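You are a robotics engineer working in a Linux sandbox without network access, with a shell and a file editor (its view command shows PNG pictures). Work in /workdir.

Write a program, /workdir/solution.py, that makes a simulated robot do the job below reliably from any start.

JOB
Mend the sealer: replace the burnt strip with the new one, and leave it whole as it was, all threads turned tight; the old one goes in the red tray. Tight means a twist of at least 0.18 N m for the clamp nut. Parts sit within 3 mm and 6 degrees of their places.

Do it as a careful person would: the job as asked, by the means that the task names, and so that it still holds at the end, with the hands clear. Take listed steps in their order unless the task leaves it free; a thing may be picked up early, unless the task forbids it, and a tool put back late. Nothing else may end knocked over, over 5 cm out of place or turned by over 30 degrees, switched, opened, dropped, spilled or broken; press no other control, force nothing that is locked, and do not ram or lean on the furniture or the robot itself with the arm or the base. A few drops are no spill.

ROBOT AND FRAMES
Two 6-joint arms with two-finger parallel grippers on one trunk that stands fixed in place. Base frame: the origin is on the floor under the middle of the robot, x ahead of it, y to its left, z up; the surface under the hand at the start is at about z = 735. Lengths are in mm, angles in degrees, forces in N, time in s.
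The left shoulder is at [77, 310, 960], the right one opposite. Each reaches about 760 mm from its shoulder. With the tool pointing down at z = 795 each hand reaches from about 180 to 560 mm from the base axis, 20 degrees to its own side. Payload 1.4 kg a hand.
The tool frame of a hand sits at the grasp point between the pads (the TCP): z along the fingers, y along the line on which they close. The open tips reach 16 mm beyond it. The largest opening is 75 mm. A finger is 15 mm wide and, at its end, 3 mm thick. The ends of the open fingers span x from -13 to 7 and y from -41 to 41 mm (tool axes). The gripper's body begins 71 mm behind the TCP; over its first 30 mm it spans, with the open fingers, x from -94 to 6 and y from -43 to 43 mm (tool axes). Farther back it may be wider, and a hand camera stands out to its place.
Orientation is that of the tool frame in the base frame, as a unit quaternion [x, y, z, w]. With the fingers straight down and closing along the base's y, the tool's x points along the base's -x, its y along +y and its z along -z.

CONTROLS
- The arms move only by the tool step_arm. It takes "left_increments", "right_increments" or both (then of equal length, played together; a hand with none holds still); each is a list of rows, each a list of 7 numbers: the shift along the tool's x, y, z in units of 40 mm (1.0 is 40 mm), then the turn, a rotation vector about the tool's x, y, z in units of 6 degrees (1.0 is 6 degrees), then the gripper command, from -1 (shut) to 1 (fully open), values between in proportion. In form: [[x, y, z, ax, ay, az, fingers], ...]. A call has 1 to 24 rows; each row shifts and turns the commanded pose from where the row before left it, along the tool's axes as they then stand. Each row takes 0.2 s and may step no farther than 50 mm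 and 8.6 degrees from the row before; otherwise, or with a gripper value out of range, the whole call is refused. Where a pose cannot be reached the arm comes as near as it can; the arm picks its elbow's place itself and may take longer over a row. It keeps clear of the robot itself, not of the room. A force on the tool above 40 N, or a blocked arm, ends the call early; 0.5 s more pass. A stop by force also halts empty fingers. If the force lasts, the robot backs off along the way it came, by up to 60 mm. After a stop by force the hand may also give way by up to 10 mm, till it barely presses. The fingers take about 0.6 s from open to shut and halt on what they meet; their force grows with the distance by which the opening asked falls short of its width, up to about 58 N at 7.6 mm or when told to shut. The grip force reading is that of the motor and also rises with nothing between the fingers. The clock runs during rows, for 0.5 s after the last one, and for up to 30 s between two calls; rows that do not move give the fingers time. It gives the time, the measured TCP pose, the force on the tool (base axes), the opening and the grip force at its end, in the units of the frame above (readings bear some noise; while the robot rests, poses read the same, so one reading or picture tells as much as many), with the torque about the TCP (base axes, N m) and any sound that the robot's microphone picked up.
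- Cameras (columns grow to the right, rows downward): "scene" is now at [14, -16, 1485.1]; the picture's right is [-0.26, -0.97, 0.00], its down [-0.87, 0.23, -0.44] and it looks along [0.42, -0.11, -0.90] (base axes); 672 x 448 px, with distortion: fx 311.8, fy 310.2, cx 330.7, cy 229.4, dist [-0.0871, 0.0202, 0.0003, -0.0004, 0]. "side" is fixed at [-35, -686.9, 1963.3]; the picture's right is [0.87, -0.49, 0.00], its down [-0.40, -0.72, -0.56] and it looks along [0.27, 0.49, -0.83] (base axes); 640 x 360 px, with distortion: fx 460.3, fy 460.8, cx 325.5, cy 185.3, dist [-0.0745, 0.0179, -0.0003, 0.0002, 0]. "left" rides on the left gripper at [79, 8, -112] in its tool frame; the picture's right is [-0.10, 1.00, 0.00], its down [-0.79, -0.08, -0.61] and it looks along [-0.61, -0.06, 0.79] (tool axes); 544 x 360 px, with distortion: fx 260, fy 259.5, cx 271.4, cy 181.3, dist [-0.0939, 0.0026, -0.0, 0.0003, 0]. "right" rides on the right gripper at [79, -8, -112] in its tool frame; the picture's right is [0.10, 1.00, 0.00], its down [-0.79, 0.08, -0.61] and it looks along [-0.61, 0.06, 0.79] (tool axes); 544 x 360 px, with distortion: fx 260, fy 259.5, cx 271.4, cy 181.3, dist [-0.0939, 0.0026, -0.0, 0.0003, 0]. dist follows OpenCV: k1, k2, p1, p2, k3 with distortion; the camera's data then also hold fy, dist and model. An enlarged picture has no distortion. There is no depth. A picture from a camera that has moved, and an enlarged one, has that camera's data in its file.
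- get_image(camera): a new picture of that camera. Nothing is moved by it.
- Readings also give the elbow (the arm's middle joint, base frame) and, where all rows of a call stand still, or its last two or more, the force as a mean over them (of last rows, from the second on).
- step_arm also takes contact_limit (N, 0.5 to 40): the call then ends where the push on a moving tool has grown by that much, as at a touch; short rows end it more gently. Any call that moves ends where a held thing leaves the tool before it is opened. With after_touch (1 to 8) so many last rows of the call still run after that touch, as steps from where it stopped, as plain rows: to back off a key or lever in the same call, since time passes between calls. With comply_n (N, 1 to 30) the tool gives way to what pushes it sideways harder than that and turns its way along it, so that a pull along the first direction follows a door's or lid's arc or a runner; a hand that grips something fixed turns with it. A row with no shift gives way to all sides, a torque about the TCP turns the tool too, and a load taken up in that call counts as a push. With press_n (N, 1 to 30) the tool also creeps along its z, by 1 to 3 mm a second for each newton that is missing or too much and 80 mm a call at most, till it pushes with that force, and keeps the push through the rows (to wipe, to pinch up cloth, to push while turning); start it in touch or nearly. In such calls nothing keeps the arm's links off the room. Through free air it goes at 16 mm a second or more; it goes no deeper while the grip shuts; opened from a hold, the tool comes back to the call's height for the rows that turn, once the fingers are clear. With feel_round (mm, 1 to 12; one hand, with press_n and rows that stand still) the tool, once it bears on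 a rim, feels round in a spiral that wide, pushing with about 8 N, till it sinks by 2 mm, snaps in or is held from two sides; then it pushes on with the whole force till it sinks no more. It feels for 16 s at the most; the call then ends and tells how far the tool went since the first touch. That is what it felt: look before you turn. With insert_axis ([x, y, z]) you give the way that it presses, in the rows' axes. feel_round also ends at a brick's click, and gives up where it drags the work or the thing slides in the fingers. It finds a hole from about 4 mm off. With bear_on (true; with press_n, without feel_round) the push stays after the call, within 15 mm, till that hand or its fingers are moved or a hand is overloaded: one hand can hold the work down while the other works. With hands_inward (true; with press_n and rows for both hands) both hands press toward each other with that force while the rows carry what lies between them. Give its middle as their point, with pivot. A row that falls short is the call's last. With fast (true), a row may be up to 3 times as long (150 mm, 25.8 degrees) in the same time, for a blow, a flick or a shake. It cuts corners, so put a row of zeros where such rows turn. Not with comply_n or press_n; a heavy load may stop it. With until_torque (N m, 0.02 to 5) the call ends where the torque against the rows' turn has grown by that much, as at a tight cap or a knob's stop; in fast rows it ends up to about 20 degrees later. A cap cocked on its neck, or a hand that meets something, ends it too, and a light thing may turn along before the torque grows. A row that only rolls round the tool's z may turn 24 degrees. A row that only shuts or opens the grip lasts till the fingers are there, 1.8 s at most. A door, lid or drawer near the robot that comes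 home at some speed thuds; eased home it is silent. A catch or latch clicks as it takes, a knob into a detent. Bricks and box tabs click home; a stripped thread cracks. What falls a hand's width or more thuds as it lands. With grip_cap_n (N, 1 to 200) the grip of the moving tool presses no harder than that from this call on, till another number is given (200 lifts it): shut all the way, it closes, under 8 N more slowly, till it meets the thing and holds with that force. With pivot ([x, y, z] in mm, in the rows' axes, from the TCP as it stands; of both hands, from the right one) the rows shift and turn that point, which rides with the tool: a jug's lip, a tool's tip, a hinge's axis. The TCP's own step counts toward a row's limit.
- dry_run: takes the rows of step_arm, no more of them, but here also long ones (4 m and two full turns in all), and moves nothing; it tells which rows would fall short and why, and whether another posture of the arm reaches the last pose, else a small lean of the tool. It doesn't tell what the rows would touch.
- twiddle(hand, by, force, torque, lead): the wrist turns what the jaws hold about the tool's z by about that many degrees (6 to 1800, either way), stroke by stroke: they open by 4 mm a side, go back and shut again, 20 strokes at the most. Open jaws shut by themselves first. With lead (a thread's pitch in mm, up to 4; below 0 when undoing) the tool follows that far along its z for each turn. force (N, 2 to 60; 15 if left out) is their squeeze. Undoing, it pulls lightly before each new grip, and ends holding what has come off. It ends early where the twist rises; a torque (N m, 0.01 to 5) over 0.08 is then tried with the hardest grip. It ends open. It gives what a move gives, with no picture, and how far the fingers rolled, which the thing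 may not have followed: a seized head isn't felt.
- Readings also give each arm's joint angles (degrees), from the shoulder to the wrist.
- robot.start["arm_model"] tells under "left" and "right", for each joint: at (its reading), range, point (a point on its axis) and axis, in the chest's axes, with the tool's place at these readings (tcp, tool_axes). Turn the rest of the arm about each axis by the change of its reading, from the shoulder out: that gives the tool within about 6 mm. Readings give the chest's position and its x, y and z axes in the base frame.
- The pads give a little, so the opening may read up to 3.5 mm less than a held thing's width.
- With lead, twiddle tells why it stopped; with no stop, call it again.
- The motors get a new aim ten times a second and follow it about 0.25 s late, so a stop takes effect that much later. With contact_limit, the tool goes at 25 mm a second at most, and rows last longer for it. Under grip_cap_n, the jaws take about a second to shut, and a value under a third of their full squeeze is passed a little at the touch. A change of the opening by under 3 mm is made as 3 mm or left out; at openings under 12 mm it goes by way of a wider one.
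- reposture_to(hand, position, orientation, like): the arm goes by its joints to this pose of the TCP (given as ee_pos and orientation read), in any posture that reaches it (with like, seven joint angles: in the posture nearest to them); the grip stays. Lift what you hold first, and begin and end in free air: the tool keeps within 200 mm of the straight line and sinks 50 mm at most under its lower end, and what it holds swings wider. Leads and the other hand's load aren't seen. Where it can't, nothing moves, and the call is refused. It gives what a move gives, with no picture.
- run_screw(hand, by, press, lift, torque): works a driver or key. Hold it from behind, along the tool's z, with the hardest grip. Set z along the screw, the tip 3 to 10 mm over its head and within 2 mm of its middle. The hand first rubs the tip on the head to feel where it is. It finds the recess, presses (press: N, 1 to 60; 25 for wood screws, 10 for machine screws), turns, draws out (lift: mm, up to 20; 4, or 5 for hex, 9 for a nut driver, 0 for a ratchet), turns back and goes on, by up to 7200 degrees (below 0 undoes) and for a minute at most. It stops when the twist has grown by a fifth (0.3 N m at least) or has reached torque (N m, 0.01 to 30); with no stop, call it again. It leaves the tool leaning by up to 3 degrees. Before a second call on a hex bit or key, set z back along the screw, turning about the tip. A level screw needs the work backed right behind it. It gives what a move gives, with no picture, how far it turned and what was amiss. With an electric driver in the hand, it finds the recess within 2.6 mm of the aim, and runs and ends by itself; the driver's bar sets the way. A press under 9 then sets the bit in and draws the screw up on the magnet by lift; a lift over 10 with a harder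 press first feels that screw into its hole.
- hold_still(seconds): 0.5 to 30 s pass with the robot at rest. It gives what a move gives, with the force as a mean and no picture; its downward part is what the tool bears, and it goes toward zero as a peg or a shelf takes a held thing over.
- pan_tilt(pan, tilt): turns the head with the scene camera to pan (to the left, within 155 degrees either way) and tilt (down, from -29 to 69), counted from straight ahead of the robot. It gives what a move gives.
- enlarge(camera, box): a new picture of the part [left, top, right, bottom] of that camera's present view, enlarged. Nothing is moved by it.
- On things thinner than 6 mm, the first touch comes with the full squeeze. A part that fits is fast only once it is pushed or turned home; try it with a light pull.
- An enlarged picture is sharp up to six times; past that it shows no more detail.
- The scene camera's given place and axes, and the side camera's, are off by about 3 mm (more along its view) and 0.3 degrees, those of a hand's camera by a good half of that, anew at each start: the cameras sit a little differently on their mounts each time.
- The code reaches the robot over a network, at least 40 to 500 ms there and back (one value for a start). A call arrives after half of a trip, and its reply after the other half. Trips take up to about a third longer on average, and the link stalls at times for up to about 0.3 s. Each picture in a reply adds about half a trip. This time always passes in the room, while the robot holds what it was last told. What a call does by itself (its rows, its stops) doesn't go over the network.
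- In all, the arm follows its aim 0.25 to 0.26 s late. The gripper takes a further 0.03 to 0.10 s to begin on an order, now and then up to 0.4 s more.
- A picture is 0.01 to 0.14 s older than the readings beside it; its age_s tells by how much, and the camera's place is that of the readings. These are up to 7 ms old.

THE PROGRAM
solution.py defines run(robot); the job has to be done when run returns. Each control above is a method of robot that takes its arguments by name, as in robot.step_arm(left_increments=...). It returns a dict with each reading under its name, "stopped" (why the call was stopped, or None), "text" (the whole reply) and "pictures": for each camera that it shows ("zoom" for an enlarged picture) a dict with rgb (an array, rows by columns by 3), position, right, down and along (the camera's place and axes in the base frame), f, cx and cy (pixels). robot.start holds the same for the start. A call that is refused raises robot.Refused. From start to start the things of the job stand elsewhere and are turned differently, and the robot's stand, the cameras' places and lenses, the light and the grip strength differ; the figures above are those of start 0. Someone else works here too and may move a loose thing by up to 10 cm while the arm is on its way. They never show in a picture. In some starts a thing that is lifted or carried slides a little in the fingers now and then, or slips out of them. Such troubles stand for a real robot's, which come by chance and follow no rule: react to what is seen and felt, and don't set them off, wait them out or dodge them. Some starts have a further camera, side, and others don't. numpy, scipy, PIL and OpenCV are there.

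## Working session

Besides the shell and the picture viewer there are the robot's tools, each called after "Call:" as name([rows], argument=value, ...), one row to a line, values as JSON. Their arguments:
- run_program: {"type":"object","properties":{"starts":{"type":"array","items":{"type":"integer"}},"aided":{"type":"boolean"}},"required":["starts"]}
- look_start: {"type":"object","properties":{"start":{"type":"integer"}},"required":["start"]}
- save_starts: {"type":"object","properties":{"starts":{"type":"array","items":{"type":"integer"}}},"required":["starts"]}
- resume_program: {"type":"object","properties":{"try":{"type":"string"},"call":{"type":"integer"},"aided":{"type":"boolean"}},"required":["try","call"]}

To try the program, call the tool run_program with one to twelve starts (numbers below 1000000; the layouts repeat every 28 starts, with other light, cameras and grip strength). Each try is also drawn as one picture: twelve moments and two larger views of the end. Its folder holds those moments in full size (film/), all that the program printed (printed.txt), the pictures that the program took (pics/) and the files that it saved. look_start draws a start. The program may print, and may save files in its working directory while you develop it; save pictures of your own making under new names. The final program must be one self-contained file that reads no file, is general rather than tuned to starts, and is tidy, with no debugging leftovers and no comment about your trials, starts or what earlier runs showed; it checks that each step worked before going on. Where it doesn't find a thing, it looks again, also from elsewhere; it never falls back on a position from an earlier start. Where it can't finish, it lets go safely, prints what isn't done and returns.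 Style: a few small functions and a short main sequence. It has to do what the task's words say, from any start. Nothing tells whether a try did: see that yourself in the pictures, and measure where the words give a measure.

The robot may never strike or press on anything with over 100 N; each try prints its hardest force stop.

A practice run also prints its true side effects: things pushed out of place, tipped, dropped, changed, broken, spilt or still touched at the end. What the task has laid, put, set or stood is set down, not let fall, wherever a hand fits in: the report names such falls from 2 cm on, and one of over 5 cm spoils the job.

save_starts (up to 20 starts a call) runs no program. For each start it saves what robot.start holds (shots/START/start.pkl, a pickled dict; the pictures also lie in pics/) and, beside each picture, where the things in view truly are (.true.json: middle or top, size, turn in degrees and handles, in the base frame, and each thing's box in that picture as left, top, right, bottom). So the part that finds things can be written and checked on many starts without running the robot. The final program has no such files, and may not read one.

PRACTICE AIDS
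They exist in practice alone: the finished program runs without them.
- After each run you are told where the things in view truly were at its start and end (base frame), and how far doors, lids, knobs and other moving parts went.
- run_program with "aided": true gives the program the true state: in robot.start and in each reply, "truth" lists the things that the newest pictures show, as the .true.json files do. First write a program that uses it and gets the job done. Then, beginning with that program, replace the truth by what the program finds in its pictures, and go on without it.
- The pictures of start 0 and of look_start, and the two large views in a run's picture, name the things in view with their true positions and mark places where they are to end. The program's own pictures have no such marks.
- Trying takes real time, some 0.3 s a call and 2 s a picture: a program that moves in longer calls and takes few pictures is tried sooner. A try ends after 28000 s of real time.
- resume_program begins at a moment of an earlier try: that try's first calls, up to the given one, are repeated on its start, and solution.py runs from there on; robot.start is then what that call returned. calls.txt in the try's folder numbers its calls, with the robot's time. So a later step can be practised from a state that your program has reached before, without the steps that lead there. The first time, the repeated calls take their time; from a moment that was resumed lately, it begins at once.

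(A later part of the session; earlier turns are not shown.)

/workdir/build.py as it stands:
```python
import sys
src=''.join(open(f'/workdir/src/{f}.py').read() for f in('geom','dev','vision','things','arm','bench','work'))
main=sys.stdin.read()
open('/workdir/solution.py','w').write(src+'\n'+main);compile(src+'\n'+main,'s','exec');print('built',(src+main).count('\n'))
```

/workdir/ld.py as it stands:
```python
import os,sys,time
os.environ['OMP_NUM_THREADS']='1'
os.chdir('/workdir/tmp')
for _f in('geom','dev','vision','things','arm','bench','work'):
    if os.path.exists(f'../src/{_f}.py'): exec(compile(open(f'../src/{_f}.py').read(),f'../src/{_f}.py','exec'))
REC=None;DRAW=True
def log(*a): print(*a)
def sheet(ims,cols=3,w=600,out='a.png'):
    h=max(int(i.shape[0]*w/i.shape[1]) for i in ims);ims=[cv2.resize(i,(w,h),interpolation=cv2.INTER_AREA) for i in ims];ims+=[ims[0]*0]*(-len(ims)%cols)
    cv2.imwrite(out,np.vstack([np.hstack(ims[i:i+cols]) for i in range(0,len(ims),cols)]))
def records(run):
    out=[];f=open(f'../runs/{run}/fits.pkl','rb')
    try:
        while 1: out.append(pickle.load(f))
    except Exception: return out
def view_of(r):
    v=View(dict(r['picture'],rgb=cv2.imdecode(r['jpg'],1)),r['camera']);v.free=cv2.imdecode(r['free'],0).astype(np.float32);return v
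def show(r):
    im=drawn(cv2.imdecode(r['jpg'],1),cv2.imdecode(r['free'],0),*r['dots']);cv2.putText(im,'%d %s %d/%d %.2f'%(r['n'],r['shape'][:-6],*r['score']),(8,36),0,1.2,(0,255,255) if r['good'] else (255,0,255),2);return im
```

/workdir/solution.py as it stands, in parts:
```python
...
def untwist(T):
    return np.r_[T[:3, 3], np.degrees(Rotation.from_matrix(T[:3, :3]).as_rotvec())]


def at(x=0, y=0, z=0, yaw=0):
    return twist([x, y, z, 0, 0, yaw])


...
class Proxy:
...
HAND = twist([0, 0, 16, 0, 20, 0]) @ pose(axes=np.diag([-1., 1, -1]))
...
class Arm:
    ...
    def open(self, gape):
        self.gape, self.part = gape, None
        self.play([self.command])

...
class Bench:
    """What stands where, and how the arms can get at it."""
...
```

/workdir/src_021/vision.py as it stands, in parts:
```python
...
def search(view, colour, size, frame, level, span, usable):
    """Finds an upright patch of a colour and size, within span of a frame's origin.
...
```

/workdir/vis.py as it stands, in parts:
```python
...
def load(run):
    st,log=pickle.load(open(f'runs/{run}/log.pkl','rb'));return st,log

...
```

```bash
cd /workdir && cat src/vision.py src/things.py
```

```text
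# ---------------------------------------------------------------- pictures

MAT_TINT = np.array([-.12, -.22])  # log(red / green) and log(blue / green) of the green mat
TONES = {  # how much a tint belongs to one of the sealer's plain colours, from 0 to 1
    'blue': lambda r, b, light: np.clip((b - r - .15) / .5, 0, 1),
    'red': lambda r, b, light: np.clip((r - .3) / .4, 0, 1),
    'green': lambda r, b, light: np.clip([(.25 - r) / .4, (.15 - b) / .2, (5.5 - light) / .3], 0, 1).prod(0)}
UNSURE = ['green', 'faint']  # kinds of edge that count where they show, but may well not show


def sample(image, pixels):
    return cv2.remap(image, pixels.astype(np.float32), None, cv2.INTER_LINEAR)


class View:
    """A picture with its camera's lens and pose, and a mask of where it shows the room."""

    def __init__(self, picture, camera=None):
        axes = np.transpose([picture['right'], picture['down'], picture['along']])
        stated = pose(picture['position'], Rotation.from_matrix(axes).as_matrix())
        self.camera = stated if camera is None else camera
        self.focal = np.array([picture['f'], picture.get('fy', picture['f'])])
        self.centre = np.array([picture['cx'], picture['cy']])
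        self.lens = np.array(picture.get('dist', [0] * 5), float)
        self.rgb = picture['rgb'].astype(np.float32)
        self.picture = picture  # dev
        r, g, b = cv2.split(np.log(cv2.GaussianBlur(self.rgb, (0, 0), .7) + 8))
        self.tint = np.dstack([r - g, b - g, (r + g + b) / 3])
        self.free = np.zeros(r.shape, np.float32)
        self.free[1:-1, 1:-1] = 1

    def project(self, points):
        seen = apply(inv(self.camera), points)
        xy = seen[..., :2] / np.maximum(seen[..., 2:], 1e-3)
        k1, k2, p1, p2, _ = self.lens
        r2 = np.minimum((xy * xy).sum(-1, keepdims=True), 2.6)
        xy = np.clip(xy, -9, 9)
        bent = xy * (1 + k1 * r2 + k2 * r2 * r2) + 2 * xy[..., :1] * xy[..., 1:] * [p1, p2]
        return self.centre + self.focal * (bent + (r2 + 2 * xy * xy) * [p2, p1])

    def mask(self, corners):
        outline = cv2.convexHull(self.project(corners).astype(np.int32))
        cv2.fillConvexPoly(self.free, outline, 0)
        cv2.polylines(self.free, [outline], True, 0, int(self.focal[0] / 45))

    def likeness(self, colour):
        """How much each pixel has a colour, which is given relative to the mat's."""
        green = norm(self.tint[..., :2] - MAT_TINT, axis=2) < .12
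        mat = np.median(self.tint[green], 0) if green.sum() > 200 else np.r_[MAT_TINT, 4.4]
        red, blue, light = cv2.split((self.tint - mat).astype(np.float32))
        (r, b), leeway, (darkest, lightest) = colour
        off = np.maximum(darkest - light, 0) + np.maximum(light - lightest, 0)
        return np.exp(-((red - r) ** 2 + (blue - b) ** 2) / (2 * leeway ** 2) - off ** 2 / .06)


def enlarged(robot, camera, pixels, wide, zoom):
    """An enlarged picture that holds some pixels of a camera's wide view."""
    size = np.array(wide.free.shape[::-1])
    low, high = np.clip(pixels.min(0) - 15, 0, size), np.clip(pixels.max(0) + 15, 0, size)
    half = np.maximum(high - low, size / zoom) / 2
    middle = np.clip((low + high) / 2, half, size - half)
    box = [int(v) for v in (*(middle - half), *(middle + half))]
    return robot.enlarge(camera=camera, box=box)['pictures']['zoom']


def search(view, colour, size, frame, level, span, usable):
    """Finds an upright patch of a colour and size, within span of a frame's origin.

    usable(points) weighs the places, from 0 to 1. Returns the best pose and its score."""
    step, (length, width, height) = 2, size
    x, y = np.meshgrid(*(np.arange(-half, half + 1, step) for half in span), indexing='ij')
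    points = apply(frame, np.dstack([x, y, np.full(x.shape, level + .75 * height)]))
    pixels = view.project(points)
    free = sample(view.free, pixels)
    match = sample(view.likeness(colour), pixels) * free + .3 * (1 - free)
    weight = usable(points)
    reach = int(length / 2 + 16) // step * step
    u, v = np.meshgrid(*[np.arange(-reach, reach + 1, step)] * 2, indexing='ij')
    best = -1, None
    for yaw in range(0, 180, 2) if length > width else [0]:
        along, across = apply(at(yaw=-yaw), np.dstack([u, v, u * 0])).transpose(2, 0, 1)[:2]
        outside = (np.maximum(abs(along) - length / 2, abs(across) - width / 2) if length > width
                   else np.hypot(u, v) - width / 2)
        inner, rim = outside < 0, (outside > 3) & (outside < 14)
        kernel = (inner / inner.sum() - rim / rim.sum()).astype(np.float32)
        score = cv2.filter2D(match, -1, kernel, borderType=cv2.BORDER_CONSTANT) * weight
        i = np.unravel_index(score.argmax(), score.shape)
        if score[i] > best[0]:
            best = score[i], frame @ at(x[i], y[i], level, yaw)
    return best[1], best[0]


# An edge set is an array [points, outward normals, tangents] x count x 3, in a thing's frame.

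def box_edges(eye, low, high, spacing, radius=0, creases=False):
    """The outline of a box with rounded edges, as seen from eye."""
    low, high, axes, edges = np.add(low, radius), np.subtract(high, radius), np.eye(3), []
    for a, sb, sc in itertools.product(range(3), (-1, 1), (-1, 1)):
        b, c = (a + 1) % 3, (a + 2) % 3
        corner = axes[b] * (high if sb > 0 else low) + axes[c] * (high if sc > 0 else low)
        faces = int(sb * (eye - corner)[b] > 0) + int(sc * (eye - corner)[c] > 0)
        if faces == 1 or faces == 2 and creases:
            normal = unit(np.cross(axes[a], eye - corner))
            normal *= 1 if normal @ (sb * axes[b] + sc * axes[c]) > 0 else -1
            stops = np.linspace(low[a], high[a], int((high - low)[a] / spacing) + 2)[1:-1]
            edges += [(corner + radius * normal + s * axes[a], normal, axes[a]) for s in stops]
    return np.reshape(edges, (-1, 3, 3)).transpose(1, 0, 2)


def flat_edges(low, high, z, spacing):
    """The outline of a level rectangle."""
    above = np.r_[np.add(low, high) / 2, z + 1e4]
    return box_edges(above, (*low, z), (*high, z), spacing)


def ring_edges(centre, radius, count):
    angle = np.linspace(0, 2 * np.pi, count, endpoint=False)
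    normal = np.c_[np.cos(angle), np.sin(angle), 0 * angle]
    return np.array([centre + radius * normal, normal, np.cross([0, 0, 1], normal)])


def hidden(eye, points, low, high):
    """Whether a box stands between the eye and each point."""
    ray = points - eye + 1e-6
    a, b = (np.array(low) - eye) / ray, (np.array(high) - eye) / ray
    enter, leave = np.minimum(a, b).max(-1), np.maximum(a, b).min(-1)
    return (enter < leave) & (enter < 1) & (leave > 0)


def trace(view, place, shape, pivot):
    """A shape's edge points in the picture, their normals, and how a nudge about pivot moves them."""
    sets = shape(apply(inv(place), view.camera[:3, 3]))
    points, normals, tangents = np.concatenate([edges for _, edges in sets], 1) @ place[:3, :3].T
    tones = np.concatenate([[tone] * edges.shape[1] for tone, edges in sets])
    points += place[:3, 3]
    pixels = view.project(points)
    shift = lambda step: view.project(points + step) - pixels
    across = unit(shift(tangents * .1))[:, ::-1] * [1, -1]
    across *= np.where((shift(normals * .1) * across).sum(1) < 0, -1, 1)[:, None]
    slope = np.stack([(shift(axis * .01) * across).sum(1) * 100 for axis in np.eye(3)], 1)
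    J = np.c_[slope, np.radians(np.cross(points - pivot, slope))]
    near = (pixels > -30).all(1) & (pixels < np.add(view.free.shape[::-1], 30)).all(1)
    if near.sum() < 10:
        raise OutOfView
    return pixels[near], across[near], J[near], tones[near]


def contrast(view, pixels, across, tones, reach):
    """How strong an edge lies at each offset from each point, and where that can be seen."""
    probes = pixels[:, None] + across[:, None] * np.arange(-reach - 3, reach + 4)[:, None]
    step = lambda rows: cv2.filter2D(rows, -1, np.array([[1, 1, 1, 0, -1, -1, -1]]) / 3)[:, 3:-3]
    tint = sample(view.tint, probes)
    strength = np.tanh(norm(step(tint), axis=2) / .25)
    for tone, shade in TONES.items():
        if tone in tones:
            strength[tones == tone] = np.maximum(step(shade(*cv2.split(tint))), 0)[tones == tone]
    free = cv2.erode(sample(view.free, probes), np.ones((1, 7)))[:, 3:-3] > .99
    return strength * free, free


def crossing(view, pixels, across):
    """Moves rough edge points to where the colour is halfway between the two sides."""
    offsets = np.arange(-3, 3.1, .5)
    for _ in range(2):
        colours = sample(view.rgb, pixels[:, None] + across[:, None] * offsets[:, None])
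        inner, outer = colours[:, :2].mean(1, keepdims=True), colours[:, -2:].mean(1, keepdims=True)
        share = ((colours - outer) * (inner - outer)).sum(2) / (((inner - outer) ** 2).sum(2) + 1)
        pixels = pixels + across * (np.clip(share, 0, 1).mean(1, keepdims=True) - .5) * 6.5
    return pixels


def fit_roughly(view, outline, x, doubt, random):
    """Improves a nudge x of an outline by trying many at random, ever closer round the best."""
    scatter, prior = doubt, inv(doubt)
    for _ in range(2):
        pixels, across, J, tones = outline(x)
        reach = int(np.clip(3.5 * np.percentile(((J @ scatter) * J).sum(1), 80) ** .5, 12, 70))
        strength, step = contrast(view, pixels, across, tones, reach)[0], np.zeros(6)
        for blur in reach / np.array([5, 6, 8, 12]):
            soft = gaussian_filter1d(strength, blur, axis=1) * blur
            soft[:, [0, -1]] = 0
            tries = random.multivariate_normal(step, scatter, 1500)
            columns = np.clip(np.rint(tries @ J.T).astype(int) + reach, 0, 2 * reach)
            gain = soft[np.arange(len(soft)), columns].sum(1) - (((tries + x) @ prior) * (tries + x)).sum(1) / 2
            best = tries[np.argsort(-gain)[:40]]
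            step, scatter = best.mean(0), np.cov(best.T) * 1.5
        x, scatter = x + step, scatter * 4 + doubt * .01
    return x


def fit_finely(view, outline, x, doubt):
    """Refines a nudge by least squares. Returns it, its covariance, and how well the edges agree:
    in how many points, in what share of them, and in what share for the worst-told direction."""
    prior = inv(doubt)
    for reach, scale in (8, 3), (5, 1.5), (3, .8), (3, .6):
        pixels, across, J, tones = outline(x)
        strength, free = contrast(view, pixels, across, tones, reach)
        peak, seen = strength.argmax(1) - reach, free.all(1)
        found = seen & (strength.max(1) > .35) & (abs(peak) < reach)
        offset = ((crossing(view, pixels + across * peak[:, None], across) - pixels) * across).sum(1)
        step = np.zeros(6)
        for _ in range(5):
            weight = found / (1 + ((offset - J @ step) / scale) ** 2)
            information = J.T @ (J * weight[:, None]) + prior
            step = np.linalg.solve(information, J.T @ (weight * offset) - prior @ x)
        x = x + step
    matched = found & (abs(offset - J @ step) < 1.3)
    seen &= matched | ~np.isin(tones, UNSURE)
    shares = np.linalg.solve(J[seen].T @ J[seen] + prior, J[matched].T @ J[matched] + prior)
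    log_dots(pixels + across * (J @ step)[:, None], matched, seen, x)
    return x, inv(information), matched.sum(), matched.sum() / max(1, seen.sum()), np.linalg.eigvals(shares).real.min()


def fit(view, guess, shape, doubt, pivot, least=.3):
    """Lays a shape's edges on the picture's, starting round a guess with a covariance about pivot.

    Returns the pose and its covariance, or None twice unless most of the outline agrees with it,
    and at least a given share of the evidence for each single direction."""
    placed = lambda x: pose(pivot) @ twist(x) @ pose(-pivot) @ guess
    outline = lambda x: trace(view, placed(x), shape, pivot)
    random, best, most, quality = np.random.default_rng(0), (None, None), 45, 0
    for k in range(12):
        try:
            x = random.multivariate_normal(np.zeros(6), doubt * bool(k))
            x = fit_roughly(view, outline, x, doubt, random)
            x, blur, count, share, weakest = fit_finely(view, outline, x, doubt)
        except OutOfView:
            continue
        log_try(k, count, share, weakest, count > most and share > .55 and weakest > least)
        if count > most and share > .55 and weakest > least:
            best, most, quality = (placed(x), blur), count, min(share, weakest + .45)
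        if quality > .85 - .03 * k:
            break
    log_fit(view, guess, shape, doubt, pivot, placed, best[0] is not None)
    return best

# ---------------------------------------------------------------- the things

# The sealer's frame lies on its top, midway between the studs, with y along them and x toward
# the lid. A part's frame lies in the middle of its underside, with x along its length.
TABLE, MAT = -69, -58                   # the heights of their tops
TRAY_FLOOR = 4                          # above the tray's underside
MAT_LOW, MAT_HIGH = (-210.8, -417.2), (110.6, 417.2)
STUD, STUD_TOP, PIN, PIN_TOP = 120, 27, 85, 9
BODY = (-29.8, -150, -53.5), (69.9, 150, 0)
LID = (55.6, -109.4, 40.8), (71.9, 109.4, 69.7)
PAD = (52.2, -97.7, 48.5), (55.6, 97.7, 62.1)
KNOB = (-42, -92, -44), (-29, -64, -14)
LEGS = [((56, y - 14, 1), (73, y + 14, 40)) for y in (-70, 70)]
STUDS = [((-3, y - 3, 0), (3, y + 3, STUD_TOP)) for y in (-STUD, STUD)]
CLAMPS = [((-15, y - 17, 1), (15, y + 17, 32)) for y in (-STUD, STUD)]
LEAFLET = (128, -220, -70), (330, 220, 200)
OBSTACLES = [BODY, LID, PAD, KNOB, LEAFLET, *LEGS, *STUDS]
# Colours: tint relative to the mat's, its leeway, and the range of relative brightness.
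BLUE = (-.28, .5), .16, (-1, 1)
PALE = (.19, .1), .09, (.3, 3)
BLACK = (.18, .14), .1, (-3, -.3)
BROWN = (.31, .05), .1, (-1.5, .2)
TAN = (.41, -.29), .1, (-.3, 3)
RED = (1.1, .05), .3, (-1.5, 1)


def sealer_shape(eye):
    sets = [('blue', box_edges(eye, *BODY, 6, 5.4), [LID, PAD]),
            ('blue', box_edges(eye, *LID, 8, 3.2), [BODY, PAD]),
            ('red', box_edges(eye, *PAD, 5, .5), [BODY] + [LID] * int(eye[0] > 56)),
            ('green', flat_edges(MAT_LOW, MAT_HIGH, MAT - .7, 14), [BODY, LID, PAD])]
    blocked = lambda points, boxes: np.any(
        [hidden(eye, points, np.subtract(low, 1), np.add(high, 1)) for low, high in boxes], 0)
    return [(tone, edges[:, ~blocked(edges[0], boxes + LEGS + CLAMPS + [KNOB])])
            for tone, edges, boxes in sets]


def disc_edges(eye, radius, bottom, top, near):
    """The outline of a disc, with the kind of edge that its hole and its near side make."""
    foot, rim = (ring_edges([0, 0, z], radius, 80) for z in (bottom, top))
    facing = (unit(eye - foot[0]) * foot[1]).sum(1)
    return [('any', rim[:, facing < -.1]), ('faint', rim[:, facing > .1]), (near, foot[:, facing > .1]),
            (near, ring_edges([0, 0, top], 3.25, 24))]


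def collar_shape(eye):
    return disc_edges(eye, 12.87, 0, 11, 'faint')


def nut_shape(eye):
    return disc_edges(eye, 13.1, 5, 15, 'any')


def strip_shape(eye):
    end = np.sign(eye[0])
    body = box_edges(eye, (-96, -7, 0), (96, 7, 10), 2.5, .3, creases=True)
    stripe = flat_edges((-80, -2), (80, 2), 10, 3.9)
    return [('any', edges[:, edges[0, :, 0] * end > -79])
            for edges in (body, stripe, ring_edges([end * PIN, 0, 10], 3, 20))]


def cover_shape(eye):
    end = np.sign(eye[0])
    top = box_edges(eye, (-101.7, -12.4, 11.35), (101.7, 12.4, 14), 3, .3)
    tab = flat_edges((end * 119 - 17, -12.4), (end * 119 + 17, 12.4), 4, 2.5)
    return [('any', edges) for edges in (top[:, top[0, :, 0] * end > -90], tab[:, abs(tab[0, :, 0]) > 104],
                                         ring_edges([end * STUD, 0, 4], 4.1, 20))]


def tray_shape(eye):
    edges = box_edges(eye, (-120, -42.5, 0), (120, 42.5, 26), 3, 3)
    return [('red', edges[:, (abs(edges[0, :, :2]) < (108, 30)).any(1)])]


class Part:
    """A loose thing: its looks, its seat on the sealer, its grip, and where it was last seen."""

    def __init__(self, name, size, colour=None, shape=None, seat=None, grip=None, hole=0, patch=None):
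        self.name, self.size, self.colour, self.shape = name, size, colour, shape
        self.seat, self.grip, self.hole, self.patch = seat, grip, hole, patch or size
        self.round, self.threaded = size[0] == size[1], shape is nut_shape
        self.pose, self.seated = None, False
        length, width, height = size
        self.gape, self.low, self.high = width + 16, (-length / 2, -width / 2, 0), (length / 2, width / 2, height)
        self.points = np.array(list(itertools.product(
            np.linspace(-length / 2, length / 2, length // 12 + 1), (-width / 2, width / 2), (0, height))))

    def turned(self, place):
        """The same place under each yaw at which the part looks alike."""
        if self.round:
            return [at(*place[:3, 3], yaw) for yaw in sorted(range(-105, 106, 15), key=abs)]
        return [place, place @ at(yaw=180)]

    def hand(self, place, height=0, back=0):
        """The pose of a hand that grips it at a place, or that stands above and back from there."""
        return upright(place @ self.grip) @ at(-back, 0, height)

    def holes(self, place):
        return apply(place, np.outer((-1, 1), (self.hole, 0, 0)))

    def distance(self, points):
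        local = apply(inv(self.pose), points)
        hollow = -outside(local[:, :2], (-115, -38), (115, 38)) if self.name == 'tray' else -99
        return np.maximum(outside(local, self.low, self.high), hollow)


def make_parts():
    # Long parts are held toward the camera's end, so that this end shows beside the fingers.
    strip = strip_shape, at(yaw=90), at(-30, 0, 4.5), PIN
    parts = [Part('new strip', (192, 14, 10), PALE, *strip),
             Part('burnt strip', (192, 14, 10), BROWN, *strip),
             Part('cover', (272, 25, 14), TAN, cover_shape, at(yaw=90), at(-70, 0, 5), STUD, (203, 25, 18)),
             Part('tray', (240, 85, 26), RED, tray_shape),
             Part('rests', (130, 50, 8))]
    for side, y in ('left', STUD), ('right', -STUD):
        parts += [Part(side + ' collar', (26, 26, 11), PALE, collar_shape, at(0, y, 4), at(z=4.5)),
                  Part(side + ' nut', (26, 26, 15), BLACK, nut_shape, at(0, y, 15), at(z=6))]
    return {part.name: part for part in parts}
```

```bash
cd /workdir && ls runs | tail -30; ls runs/021_start102 | head -30; grep -n "burnt strip tray" runs/021_start102/log.txt | head; awk '/MOVE burnt strip/{f=1} f' runs/021_start102/log.txt | cut -c1-330 | head -70
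```

```text
016_start7
016_start8
016_start9
017_start0
018_start0
019_start0
020_start1
020_start10
020_start16
020_start17
020_start2
020_start20
020_start23
020_start3
020_start4
020_start6
020_start7
020_start8
021_start1
021_start102
021_start13
021_start2
021_start21
021_start215
021_start25
021_start333
021_start41
021_start474
021_start58
021_start6
calls.txt
ck_103.pkl
ck_109.pkl
ck_120.pkl
ck_132.pkl
ck_137.pkl
ck_143.pkl
ck_148.pkl
ck_153.pkl
ck_158.pkl
ck_163.pkl
ck_168.pkl
ck_173.pkl
ck_180.pkl
ck_187.pkl
ck_195.pkl
ck_20.pkl
ck_202.pkl
ck_209.pkl
ck_214.pkl
ck_225.pkl
ck_236.pkl
ck_247.pkl
ck_257.pkl
ck_26.pkl
ck_268.pkl
ck_276.pkl
ck_287.pkl
ck_302.pkl
ck_32.pkl
258:[287 538] MOVE burnt strip tray left [  0.   0. -90.] [-34.21 331.98   0.  ] True
275:[315 587] MOVE burnt strip tray left [-160.    -0.1  -90. ] [-34.21 331.98   0.  ] True
294:[343 626] MOVE burnt strip tray left [-160.    -0.1  -90. ] [-34.21 331.98   0.  ] True
317:[370 659] MOVE burnt strip tray left [-105.34  405.57   -0.02] [-34.21 331.98   0.  ] True
321:[374 664] MOVE burnt strip tray left [-105.34  405.57   -0.02] [-34.21 331.98   0.  ] True
325:[378 668] MOVE burnt strip tray left [-105.34  405.57   -0.02] [-34.21 331.98   0.  ] True
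329:[382 673] MOVE burnt strip tray left [-105.34  405.57   -0.02] [-34.21 331.98   0.  ] True
333:[386 678] MOVE burnt strip tray left [-105.34  405.57   -0.02] [-34.21 331.98   0.  ] True
337:[390 682] MOVE burnt strip tray left [-105.34  405.57   -0.02] [-34.21 331.98   0.  ] True
341:[394 687] MOVE burnt strip tray left [-105.34  405.57   -0.02] [-34.21 331.98   0.  ] True
[287 538] MOVE burnt strip tray left [  0.   0. -90.] [-34.21 331.98   0.  ] True
[291 550]    settle 1 [-0.35 -1.72  1.78 -0.31 -0.09 -0.1 ]
[292 550]    look [-1.    0.31 -3.46 -0.03  0.14  0.17] tip [-0.68 57.03 44.26] sd [0.17 0.43 0.21]
[294 554]    settle 2 [ 0.7   0.84 -0.58  0.07  0.02  0.19]
[295 554]    look [ 1.73 -0.32  2.42  0.01 -0.19  0.02] tip [ 1.01 28.84 22.5 ] sd [0.15 0.26 0.16]
[299 559]    settle 4 [-0.09  0.52 -1.76  0.2   0.13  0.06]
[300 560]    squeeze 13.3
[301 563]    pull [-1.33  3.03 38.28] [-9.   9.7 -2.1] 13.3
[302 563]    hold [ 0.65 -0.13 -2.84 -0.26  0.48 -0.04] ERR [-1.03  0.88 -4.69] yaw -0.2 TRUE [-1.  1. 41.] yaw -90.0 tilt 0
[302 563] CHECKPOINT picked call 302
[304 568]    look [-1.91 -1.15  0.09 -0.27 -0.24 -0.01] tip [-130.31  333.     12.17] sd [0.88 0.47 0.7 ]
[305 568]    FIT tray_shape BAD 67 70 0.2
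[305 568]    search tray [(array([-46.21, 329.97,   0.  ]), 0.33), (array([-164.13,  201.9 ,    0.  ]), -0.0)]
[306 568]    FIT tray_shape BAD 69 72 0.29
[307 572] STOP out of reach ['clock: 572.2', "left hand out of reach, approached as far as the arm can: row 4 (row 4: the arm would meet the robot's body; short by 19.0 mm and 0.0 degrees)", "left joints allow a turn about the tool's z of: [0.0, -110.0]"]
[307 572] MISHAP the left arm was stopped on its way
[309 575]    pull [ 2.58 -1.13 17.08] [ 1.  -0.5 -2.1] 13.3
[315 587] MOVE burnt strip tray left [-160.    -0.1  -90. ] [-34.21 331.98   0.  ] True
[316 588]    settle 0 [-1.76  0.17 -0.3  -0.13  0.38 -0.15]
[317 588]    look [ 2.4   1.23 -1.67  0.67  0.28 -0.28] tip [-155.87   55.96   -9.87] sd [0.33 1.35 0.37]
[318 588]    found burnt strip [-155.97   -4.72  -59.65    0.43    0.34  -90.87] False ERR [ 1.02 -2.66 -1.66] yaw 0.1 TRUE [-157.   -2.  -58.] yaw -91.0 tilt 0 slid 0.0
[319 591]    settle 1 [-0.34 -0.69 -2.    0.18 -0.11  0.25]
[320 591]    look [ 0.22 -0.38 -0.13 -0.2  -0.25  0.05] tip [-154.98   25.54  -38.03] sd [0.27 1.15 0.31]
[321 591]    found burnt strip [-156.07   -4.04  -59.33    0.16    1.13  -91.01] False ERR [ 0.98 -2.01 -1.33] yaw -0.0 TRUE [-157.   -2.  -58.] yaw -91.0 tilt 0 slid 0.0
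[327 598]    settle 5 [-0.25  1.62 -2.33  0.28  0.14  0.09]
[328 600]    squeeze 13.3
[329 603]    pull [-2.11  3.93 33.67] [ 0.8 -0.8 -2.9] 13.3
[330 603]    hold [-1.51 -0.18 -2.68 -0.34  0.82  0.11] ERR [ 0.12 -2.15  0.11] yaw -0.2 TRUE [-160.    2.  -27.] yaw -91.0 tilt 2
[330 603] CHECKPOINT picked call 330
[332 607]    look [-2.79 -1.03  0.87 -0.34 -0.2  -0.07] tip [-129.99  334.63   10.21] sd [0.9  0.46 0.69]
[333 607]    FIT tray_shape BAD 68 72 0.17
[333 607]    search tray [(array([-46.21, 331.97,   0.  ]), 0.32), (array([-164.13,  201.9 ,    0.  ]), -0.0)]
[334 607]    FIT tray_shape BAD 68 70 0.26
[335 612] STOP out of reach ['clock: 611.9', "left hand out of reach, approached as far as the arm can: row 4 (row 4: the arm would meet the robot's body; short by 16.0 mm and 0.0 degrees)", "left joints allow a turn about the tool's z of: [0.0, -110.0]"]
[335 612] MISHAP the left arm was stopped on its way
[337 614]    pull [ 1.82 -0.72 19.51] [-0.8  0.8 -1.7] 13.3
[343 626] MOVE burnt strip tray left [-160.    -0.1  -90. ] [-34.21 331.98   0.  ] True
[345 629]    settle 1 [ 0.45 -0.53 -0.84 -0.14 -0.01  0.15]
[346 629]    look [1.14 0.58 0.09 0.25 0.14 0.1 ] tip [-159.35   56.     -7.57] sd [0.35 1.33 0.39]
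[347 629]    found burnt strip [-155.77    1.93  -59.68    0.32    0.05  -89.92] False ERR [ 0.21 -1.99 -1.68] yaw 0.1 TRUE [-156.    4.  -58.] yaw -90.0 tilt 0 slid 0.0
[348 632]    settle 1 [-0.98 -0.18 -2.16  0.19  0.02 -0.02]
[349 632]    look [ 0.11 -0.19 -0.03 -0.   -0.02  0.05] tip [-154.76   31.91  -37.93] sd [0.24 1.11 0.3 ]
[350 632]    found burnt strip [-155.84    2.22  -59.41    0.09    0.96  -89.96] False ERR [ 0.21 -1.73 -1.41] yaw 0.0 TRUE [-156.    4.  -58.] yaw -90.0 tilt 0 slid 0.0
[356 639]    settle 5 [-0.49  0.44 -2.66  0.26  0.1   0.02]
[357 641]    squeeze 13.3
[358 644]    pull [-0.88  2.94 33.77] [ 0.9  1.  -2.4] 13.3
[359 644]    hold [-0.93 -0.08 -2.33 -0.02  0.47 -0.19] ERR [ 0.43 -1.71  0.73] yaw 0.1 TRUE [-157.    7.  -26.] yaw -90.0 tilt 1
[359 644] CHECKPOINT picked call 359
[361 648]    look [-2.4  -0.9   0.41 -0.2  -0.07 -0.14] tip [-130.12  331.45    3.05] sd [0.87 0.44 0.62]
[362 648]    FIT tray_shape BAD 63 66 0.2
[362 648]    search tray [(array([-46.21, 331.97,   0.  ]), 0.31), (array([-164.13,  201.9 ,    0.  ]), -0.0)]
[363 648]    FIT tray_shape BAD 65 69 0.11
[364 653] STOP out of reach ['clock: 652.8', "left hand out of reach, approached as far as the arm can: row 4 (row 4: the arm would meet the robot's body; short by 10.0 mm and 0.0 degrees)", "left joints allow a turn about the tool's z of: [0.0, -110.0]"]
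[364 653] MISHAP the left arm was stopped on its way
[366 655] STOP out of reach ['clock: 654.8', "left hand out of reach, approached as far as the arm can: row 1 (row 1: the arm would meet the robot's body; short by 9.0 mm and 1.0 degrees)", "left joints allow a turn about the tool's z of: [0.0, -110.0]"]
[366 655]    pull [ 0.09 -0.03  0.  ] [-0.7 -0.5 -2. ] 13.3
[368 657] SOUND ['heard: thud']
[369 658] STOP out of reach ['clock: 658.1', "left hand out of reach, approached as far as the arm can: row 1 (row 1: the arm would meet the robot's body; short by 14.0 mm and 1.0 degrees)", "left joints allow a turn about the tool's z of: [0.0, -110.0]"]
[370 659] STOP out of reach ['clock: 659.1', "left hand out of reach, approached as far as the arm can: row 1 (row 1: the arm would meet the robot's body; short by 13.0 mm and 1.0 degrees)", "left joints allow a turn about the tool's z of: [0.0, -110.0]"]
[370 659] MOVE burnt strip tray left [-105.34  405.57   -0.02] [-34.21 331.98   0.  ] True
[371 660] STOP out of reach ['clock: 660.2', "left hand out of reach, approached as far as the arm can: row 1 (row 1: the arm would meet the robot's body; short by 27.0 mm and 1.0 degrees)", "left joints allow a turn about the tool's z of: [0.0, -110.0]"]
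[371 660] MISHAP the left arm was stopped on its way
[374 664] STOP out of reach ['clock: 663.5', "left hand out of reach, approached as far as the arm can: row 1 (row 1: the arm would meet the robot's body; short by 15.0 mm and 1.0 degrees)", "left joints allow a turn about the tool's z of: [0.0, -110.0]"]
[374 664] MOVE burnt strip tray left [-105.34  405.57   -0.02] [-34.21 331.98   0.  ] True
[375 664] STOP out of reach ['clock: 664.5', "left hand out of reach, approached as far as the arm can: row 1 (row 1: the arm would meet the robot's body; short by 25.0 mm and 0.0 degrees)", "left joints allow a turn about the tool's z of: [0.0, -110.0]"]
[375 664] MISHAP the left arm was stopped on its way
[378 668] STOP out of reach ['clock: 667.9', "left hand out of reach, approached as far as the arm can: row 1 (row 1: the arm would meet the robot's body; short by 15.0 mm and 1.0 degrees)", "left joints allow a turn about the tool's z of: [0.0, -110.0]"]
[378 668] MOVE burnt strip tray left [-105.34  405.57   -0.02] [-34.21 331.98   0.  ] True
[379 669] STOP out of reach ['clock: 669.4', "left hand out of reach, approached as far as the arm can: row 1 (row 1: the arm would meet the robot's body; short by 26.0 mm and 0.0 degrees)", "left joints allow a turn about the tool's z of: [0.0, -110.0]"]
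[379 669] MISHAP the left arm was stopped on its way
```

```bash
cd /workdir && cp solution.py keep_021b.py && python3 build.py <<'EOF'
def run(robot):
    bench=Proxy.bench=Bench(Proxy(robot)); arm=bench.arms[0]; out=[]
    def rows(poses):
        last=arm.reading; R=[]
        for T in poses:
            R.append([*(untwist(HAND @ inv(last) @ T @ inv(HAND)) / [40, 40, 40, 6, 6, 6]).tolist(), 0.]); last=T
        return R
    for yaw in (-105,-90,-45,0,45,90,105):
        for z in (750,810,870,930,990):
            for y in (-200,-100,0,100,200,260,320,380,440,500):
                xs=np.arange(400,100,-14)
                r=robot.dry_run(left_increments=rows([at(400,470,980)]+[at(420,y,z,yaw)]+[at(x,y,z,yaw) for x in xs]))
                out.append((yaw,z,y,xs,r['text']))
    pickle.dump(out,open('map.pkl','wb'))
    print(out[175][4]); print(out[3][4])
EOF
```

```text
built 1228
```

Call:
run_program(starts=[0])

```text
start 0: the program ran to its end; ended at 39 s after 350 calls; force stops 0; side effects: none; picture: runs/022_start0/film.png
truly, at the start (base frame, mm): new strip middle [310.0, -320.0, 759.0], turned -90.0 degrees; strip cover middle [445.0, -50.0, 811.0], turned -90.0 degrees; clamp collar middle [445.0, 70.0, 813.0], turned -90.0 degrees; clamp collar middle [445.0, -170.0, 813.0], turned -90.0 degrees; clamp nut middle [445.0, 70.0, 826.0], turned -90.0 degrees; clamp nut middle [445.0, -170.0, 826.0], turned -90.0 degrees; red tray top [415.0, 280.0, 750.0], turned -90.0 degrees; scrap tray middle [415.0, 280.0, 759.0], turned -90.0 degrees
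truly, at the end (base frame, mm): new strip middle [310.0, -320.0, 759.0], turned -90.0 degrees; strip cover middle [445.0, -50.0, 811.0], turned -90.0 degrees; clamp collar middle [445.0, 70.0, 813.0], turned -90.0 degrees; clamp collar middle [445.0, -170.0, 813.0], turned -90.0 degrees; clamp nut middle [445.0, 70.0, 826.0], turned -90.0 degrees; clamp nut middle [445.0, -170.0, 826.0], turned -90.0 degrees; red tray top [415.0, 280.0, 750.0], turned -90.0 degrees; scrap tray middle [415.0, 280.0, 759.0], turned -90.0 degrees
left hand would fall short: row 13, 14, 15, 16, 17, 18, 19, 20, 21, 22, 23, 24 (row 13: the arm would meet the robot's body; short by 5.0 mm and 0.0 degrees; no clear posture reaches the last pose from here)
left hand would fall short: row 15, 16, 17, 18, 19, 20, 21, 22, 23, 24 (row 15: the arm would meet the robot's body; short by 8.0 mm and 0.0 degrees; no clear posture reaches the last pose from here)
```

```bash
cd /workdir && cat > t20.py <<'EOF'
import pickle,re,collections
out=pickle.load(open('runs/022_start0/map.pkl','rb'))
tab=collections.defaultdict(dict)
for yaw,z,y,xs,text in out:
    m=re.search(r'row (\d+): ([^;]*);',text)
    if m:
        k=int(m.group(1)); s='%4d%s'%(xs[k-3] if k>=3 else 999, 'b' if 'body' in m.group(2) else 'j' if 'joint' in m.group(2) else '?')
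    else: s='   - '
    tab[yaw,z][y]=s
print(set(re.search(r'row (\d+): ([^;]*);',t).group(2) for *_,t in out if 'row' in t))
for k,v in tab.items(): print('%5d %4d'%k,' '.join(v.values()))
print(' '*10,' '.join('%4d '%y for y in v))
EOF
python3 t20.py
```

```text
Traceback (most recent call last):
  File "/workdir/t20.py", line 10, in <module>
    print(set(re.search(r'row (\d+): ([^;]*);',t).group(2) for *_,t in out if 'row' in t))
          ~~~^^^^^^^^^^^^^^^^^^^^^^^^^^^^^^^^^^^^^^^^^^^^^^^^^^^^^^^^^^^^^^^^^^^^^^^^^^^^
  File "/workdir/t20.py", line 10, in <genexpr>
    print(set(re.search(r'row (\d+): ([^;]*);',t).group(2) for *_,t in out if 'row' in t))
              ^^^^^^^^^^^^^^^^^^^^^^^^^^^^^^^^^^^^^^^^^
AttributeError: 'NoneType' object has no attribute 'group'
```

```bash
cd /workdir && python3 - <<'EOF'
import pickle,re,collections
out=pickle.load(open('runs/022_start0/map.pkl','rb'))
print(collections.Counter(re.sub(r'[\d.]+(, [\d.]+)*','N',t) for *_,t in out))
EOF
sed -i '/^print(set/d' t20.py; python3 t20.py
```

```text
Counter({"left hand would fall short: row N (row N: the arm would meet the robot's body; short by N mm and N degrees; no clear posture reaches the last pose from here)": 121, 'left hand would fall short: row N (row N: joint N at its end (N is at the shoulder); short by N mm and N degrees; no clear posture reaches the last pose from here)': 113, 'every row is in reach': 55, "left hand would fall short: row N (row N: the arm can't take that pose from this posture; short by N mm and N degrees; no clear posture reaches the last pose from here)": 12, 'left hand would fall short: row N (row N: joint N at its end (N is at the shoulder); short by N mm and N degrees; another posture of the arm reaches the last pose)': 10, 'left hand would fall short: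 row N (row N: joint N at its end (N is at the shoulder); short by N mm and N degrees; no clear posture reaches the last pose from here; it does with the tool turned by [-N, -N] degrees about the base axes)': 7, 'left hand would fall short: row N (row N: joint N at its end (N is at the shoulder); short by N mm and N degrees; no clear posture reaches the last pose from here; it does with the tool turned by [N, -N] degrees about the base axes)': 6, 'left hand would fall short: row N (row N: joint N at its end (N is at the shoulder); short by N mm and N degrees; no clear posture reaches the last pose from here; it does with the tool turned by [-N] degrees about the base axes)': 6, "left hand would fall short: row N (row N: the arm would meet the robot's body; short by N mm and N degrees; no clear posture reaches the last pose from here; it does with the tool turned by [-N, -N] degrees about the base axes)": 5, "left hand would fall short: row N (row N: the arm would meet the robot's body; short by N mm and N degrees; no clear posture reaches the last pose from here; it does with the tool turned by [-N] degrees about the base axes)": 5, "left hand would fall short: row N (row N: the arm can't take that pose from this posture; short by N mm and N degrees; another posture of the arm reaches the last pose)": 2, 'left hand would fall short: row N (row N: joint N at its end (N is at the shoulder); short by N mm and N degrees; no clear posture reaches the last pose from here; it does with the tool turned by [N] degrees about the base axes)': 2, "left hand would fall short: row N (row N: the arm would meet the robot's body; short by N mm and N degrees; no clear posture reaches the last pose from here; it does with the tool turned by [-N, -N, -N] degrees about the base axes)": 2, "left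 hand would fall short: row N (row N: the arm can't take that pose from this posture; short by N mm and N degrees; no clear posture reaches the last pose from here; it does with the tool turned by [-N, -N] degrees about the base axes)": 1, "left hand would fall short: row N (row N: the arm would meet the robot's body; short by N mm and N degrees; no clear posture reaches the last pose from here; it does with the tool turned by [N] degrees about the base axes)": 1, "left hand would fall short: row N (row N: the arm would meet the robot's body; short by N mm and N degrees; another posture of the arm reaches the last pose)": 1, 'left hand would fall short: row N (row N: joint N at its end (N is at the shoulder); short by N mm and N degrees; no clear posture reaches the last pose from here; it does with the tool turned by [N, -N, -N] degrees about the base axes)': 1})
 -105  750  999?  232b  232b  232b  232b  232b  232b  999j  999j  999j
 -105  810  999?  204b  204b  204b  204b  204b  218j  999j  999j  999j
 -105  870  999?  999j    -     -   148b  176b  218j  999j  999j  999j
 -105  930  999j  999j    -     -     -   162b  218j  999j  999j  999j
 -105  990  999j  999j  999j    -     -   999j  999j  999j  999j  999j
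  -90  750  999?  218b  218b  218b  218b  218b  218b  246j  372j  999j
  -90  810  999?  204b  204b  204b  204b  204b  204b  246j  372j  999j
  -90  870  999?    -     -     -   120b  176b  176b  246j  372j  999j
  -90  930  999j  999j    -     -     -   162b  162b  246j  372j  999j
  -90  990  999j  999j    -     -     -   176j  246j  999j  999j  999j
  -45  750  999?  260b  260b  260b  260b  260b  260b  218b  218b  176b
  -45  810  999?  204b  204b  204b  204b  204b  204b  204b  204b  134j
  -45  870  999?    -     -     -   218b  176b  190b  162b  120j  134j
  -45  930  999?  999?    -     -   190b  134b  162b  134b  120j  134j
  -45  990  999j  999j    -     -     -   106j  162j  176j  176j  176j
    0  750  999?  302b  302b  302b  302b  302b  302b  302b  190b    - 
    0  810  999?  176b  176b  176b  190b  232b  232b  190b  176b    - 
    0  870  999j    -   120b    -   134b  260b  260b  148b    -     - 
    0  930  999j  999j  120b    -   120b  204b  218b  134b    -     - 
    0  990  999j  999j  120b    -   106j  120j  120j  120j    -     - 
   45  750  999?  999?  274b  274b  274b  274b  274b  274b  274b  274b
   45  810  999j  999j  204b  204b  204b  204b  204b  218b  176b    - 
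   45  870  999j  999j  162j  134j  134b  190b  190b  232b  204b    - 
   45  930  999j  999j  162j  134j  106b  162b  148b  190b    -     - 
   45  990  999j  999j  999j  176j  176j  162j  134j    -     -     - 
   90  750  999j  999j  999j  999j  288j  218b  218b  218b  218b  176b
   90  810  999j  999j  999j  999j  288j  204b  204b  204b  204b    - 
   90  870  999j  999j  999j  999j  288j  176b  176b  162b  134b  106b
   90  930  999j  999j  999j  999j  288j  162j  176b  120b    -     - 
   90  990  999j  999j  999j  999j  999j  999j  204j    -     -     - 
  105  750  999j  999j  999j  999j  999j  316j  232b  232b  218b  148b
  105  810  999j  999j  999j  999j  999j  316j  204b  204b  204b    - 
  105  870  999j  999j  999j  999j  999j  316j  176b  162b  106b    - 
  105  930  999j  999j  999j  999j  999j  316j  162b  148b    -     - 
  105  990  999j  999j  999j  999j  999j  999j  999j  134j    -     - 
           -200  -100     0   100   200   260   320   380   440   500 
```

```bash
cd /workdir && cat v.py; python3 v.py 2 021_start102:304,305,306 021_start41:305 2>&1 | tail -3; grep -h "tray" runs/021_*/log.txt | grep -v MOVE | cut -c1-200 | head -60
```

```text
exec(open('/workdir/ld.py').read())
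cols=int(sys.argv[1]);ims=[]
for a in sys.argv[2:]:
    run,ns=a.split(':');R=records(run)
    for n in ns.split(','):
        ims+=[show(r) for r in R if r['n']==int(n)][:1]
sheet(ims,cols,1800//cols if cols>2 else 800)
[8 9]    search tray [(array([-32.83, 329.92,   0.  ]), 0.83), (array([ 68.04, -15.83,  92.  ]), 0.07)]
[8 9]    surveyed tray [-32.83 329.92 -58.     0.     0.     0.  ] ERR [-2.  0.  0.] yaw -90.0 TRUE [-30. 330. -58.] yaw -90.0 tilt 0
[283 495]    found tray [-32.56 330.98 -54.68   0.1    0.34   0.32] False ERR [-1.65  1.04  3.32] yaw -89.7 TRUE [-30. 330. -58.] yaw -90.0 tilt 0 slid 0.0
[8 10]    search tray [(array([-34.21, 331.98,   0.  ]), 0.88), (array([ 68.01, -21.96,  88.  ]), 0.07)]
[8 10]    surveyed tray [-34.21 331.98 -58.     0.     0.     0.  ] ERR [-4.  2.  0.] yaw -90.0 TRUE [-30. 330. -58.] yaw -90.0 tilt 0
[305 568]    FIT tray_shape BAD 67 70 0.2
[305 568]    search tray [(array([-46.21, 329.97,   0.  ]), 0.33), (array([-164.13,  201.9 ,    0.  ]), -0.0)]
[306 568]    FIT tray_shape BAD 69 72 0.29
[333 607]    FIT tray_shape BAD 68 72 0.17
[333 607]    search tray [(array([-46.21, 331.97,   0.  ]), 0.32), (array([-164.13,  201.9 ,    0.  ]), -0.0)]
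[334 607]    FIT tray_shape BAD 68 70 0.26
[362 648]    FIT tray_shape BAD 63 66 0.2
[362 648]    search tray [(array([-46.21, 331.97,   0.  ]), 0.31), (array([-164.13,  201.9 ,    0.  ]), -0.0)]
[363 648]    FIT tray_shape BAD 65 69 0.11
[8 8]    search tray [(array([-33.18, 329.88,  -0.  ]), 0.86), (array([ 64.07, -19.77,  88.  ]), 0.09)]
[8 8]    surveyed tray [-33.18 329.88 -58.     0.     0.    -0.  ] ERR [-2.  0.  0.] yaw -90.0 TRUE [-30. 330. -58.] yaw -90.0 tilt 0
[325 548]    found tray [-30.56 331.09 -55.6    0.42  -0.06  -0.  ] False ERR [0.61 1.1  2.4 ] yaw 90.0 TRUE [-30. 330. -58.] yaw -90.0 tilt 0 slid 0.0
[8 7]    search tray [(array([-31.26, 329.88,   0.  ]), 0.87), (array([67.95, 12.26, 88.  ]), 0.08)]
[8 7]    surveyed tray [-31.26 329.88 -58.     0.     0.    -0.  ] ERR [0. 0. 0.] yaw -90.0 TRUE [-30. 330. -58.] yaw -90.0 tilt 0
[298 509]    found tray [-30.86 330.99 -55.41  -0.3   -0.01   0.13] False ERR [0.4  1.17 2.59] yaw -89.9 TRUE [-30. 330. -58.] yaw -90.0 tilt 0 slid 0.0
[8 9]    search tray [(array([-30.36, 329.97,  -0.  ]), 0.85), (array([ 68.02, -17.93,  88.  ]), 0.08)]
[8 9]    surveyed tray [-30.36 329.97 -58.     0.     0.     0.  ] ERR [-0.  0.  0.] yaw -90.0 TRUE [-30. 330. -58.] yaw -90.0 tilt 0
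[303 626]    found tray [-29.32 331.47 -55.31  -0.16  -0.04   0.17] False ERR [1.04 1.53 2.69] yaw -89.8 TRUE [-30. 330. -58.] yaw -90.0 tilt 0 slid 0.0
[8 10]    search tray [(array([-30.84, 329.92,   0.  ]), 0.84), (array([ 68.05, -17.83,  86.  ]), 0.07)]
[8 10]    surveyed tray [-30.84 329.92 -58.     0.     0.    -0.  ] ERR [0. 0. 0.] yaw -90.0 TRUE [-30. 330. -58.] yaw -90.0 tilt 0
[291 541]    found tray [-30.45 331.26 -55.23  -0.11  -0.06   0.12] False ERR [0.38 1.36 2.77] yaw -89.9 TRUE [-30. 330. -58.] yaw -90.0 tilt 0 slid 0.0
[8 10]    search tray [(array([-30.84, 329.92,   0.  ]), 0.87), (array([ 66.05, -17.83,  88.  ]), 0.08)]
[8 10]    surveyed tray [-30.84 329.92 -58.     0.     0.    -0.  ] ERR [0. 0. 0.] yaw -90.0 TRUE [-30. 330. -58.] yaw -90.0 tilt 0
[300 540]    found tray [-31.83 331.16 -54.96  -0.12   0.06   0.31] False ERR [-0.98  1.27  3.04] yaw -89.7 TRUE [-30. 330. -58.] yaw -90.0 tilt 0 slid 0.0
[7 8]    search tray [(array([-31.63, 329.85,  -0.  ]), 0.74), (array([ 68.09, -17.66,  86.  ]), 0.09)]
[7 8]    surveyed tray [-31.63 329.85 -58.     0.     0.     0.  ] ERR [0. 0. 0.] yaw -90.0 TRUE [-30. 330. -58.] yaw -90.0 tilt 0
[307 535]    found tray [-32.38 330.75 -54.63  -0.37  -0.08   0.32] False ERR [-0.76  0.99  3.37] yaw -89.7 TRUE [-30. 330. -58.] yaw -90.0 tilt 0 slid 0.0
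[8 10]    search tray [(array([-30.13, 329.99,   0.  ]), 0.89), (array([ 64.01, -19.98,  88.  ]), 0.08)]
[8 10]    surveyed tray [-30.13 329.99 -58.     0.     0.    -0.  ] ERR [ 0. -0.  0.] yaw -90.0 TRUE [-30. 330. -58.] yaw -90.0 tilt 0
[342 549]    found tray [-29.91 331.29 -55.67  -0.45  -0.02   0.05] False ERR [0.21 1.41 2.33] yaw -89.9 TRUE [-30. 330. -58.] yaw -90.0 tilt 0 slid 0.0
[7 8]    search tray [(array([-31.41, 329.87,   0.  ]), 0.87), (array([ 68.08, -17.71,  88.  ]), 0.08)]
[7 8]    surveyed tray [-31.41 329.87 -58.     0.     0.    -0.  ] ERR [-0. -0.  0.] yaw -90.0 TRUE [-30. 330. -58.] yaw -90.0 tilt 0
[297 525]    found tray [-33.37 330.54 -54.34  -0.2    0.22   0.33] False ERR [-1.9   0.73  3.66] yaw -89.7 TRUE [-30. 330. -58.] yaw -90.0 tilt 0 slid 0.0
[7 10]    search tray [(array([-32.11, 329.99,   0.  ]), 0.85), (array([68.  , 14.02, 88.  ]), 0.09)]
[7 10]    surveyed tray [-32.11 329.99 -58.     0.     0.    -0.  ] ERR [-2.  0.  0.] yaw -90.0 TRUE [-30. 330. -58.] yaw -90.0 tilt 0
[342 659]    found tray [-30.11 331.38 -55.87   0.01   0.03   0.1 ] False ERR [0.01 1.39 2.13] yaw -89.9 TRUE [-30. 330. -58.] yaw -90.0 tilt 0 slid 0.0
[8 9]    search tray [(array([-32.79, 329.92,   0.  ]), 0.87), (array([ 66.05, -19.84,  88.  ]), 0.08)]
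[8 9]    surveyed tray [-32.79 329.92 -58.     0.     0.    -0.  ] ERR [-2.  0.  0.] yaw -90.0 TRUE [-30. 330. -58.] yaw -90.0 tilt 0
[371 586]    found tray [-32.01 330.65 -54.81   0.4    0.35   0.18] False ERR [-1.13  0.64  3.19] yaw -89.8 TRUE [-30. 330. -58.] yaw -90.0 tilt 0 slid 0.0
```

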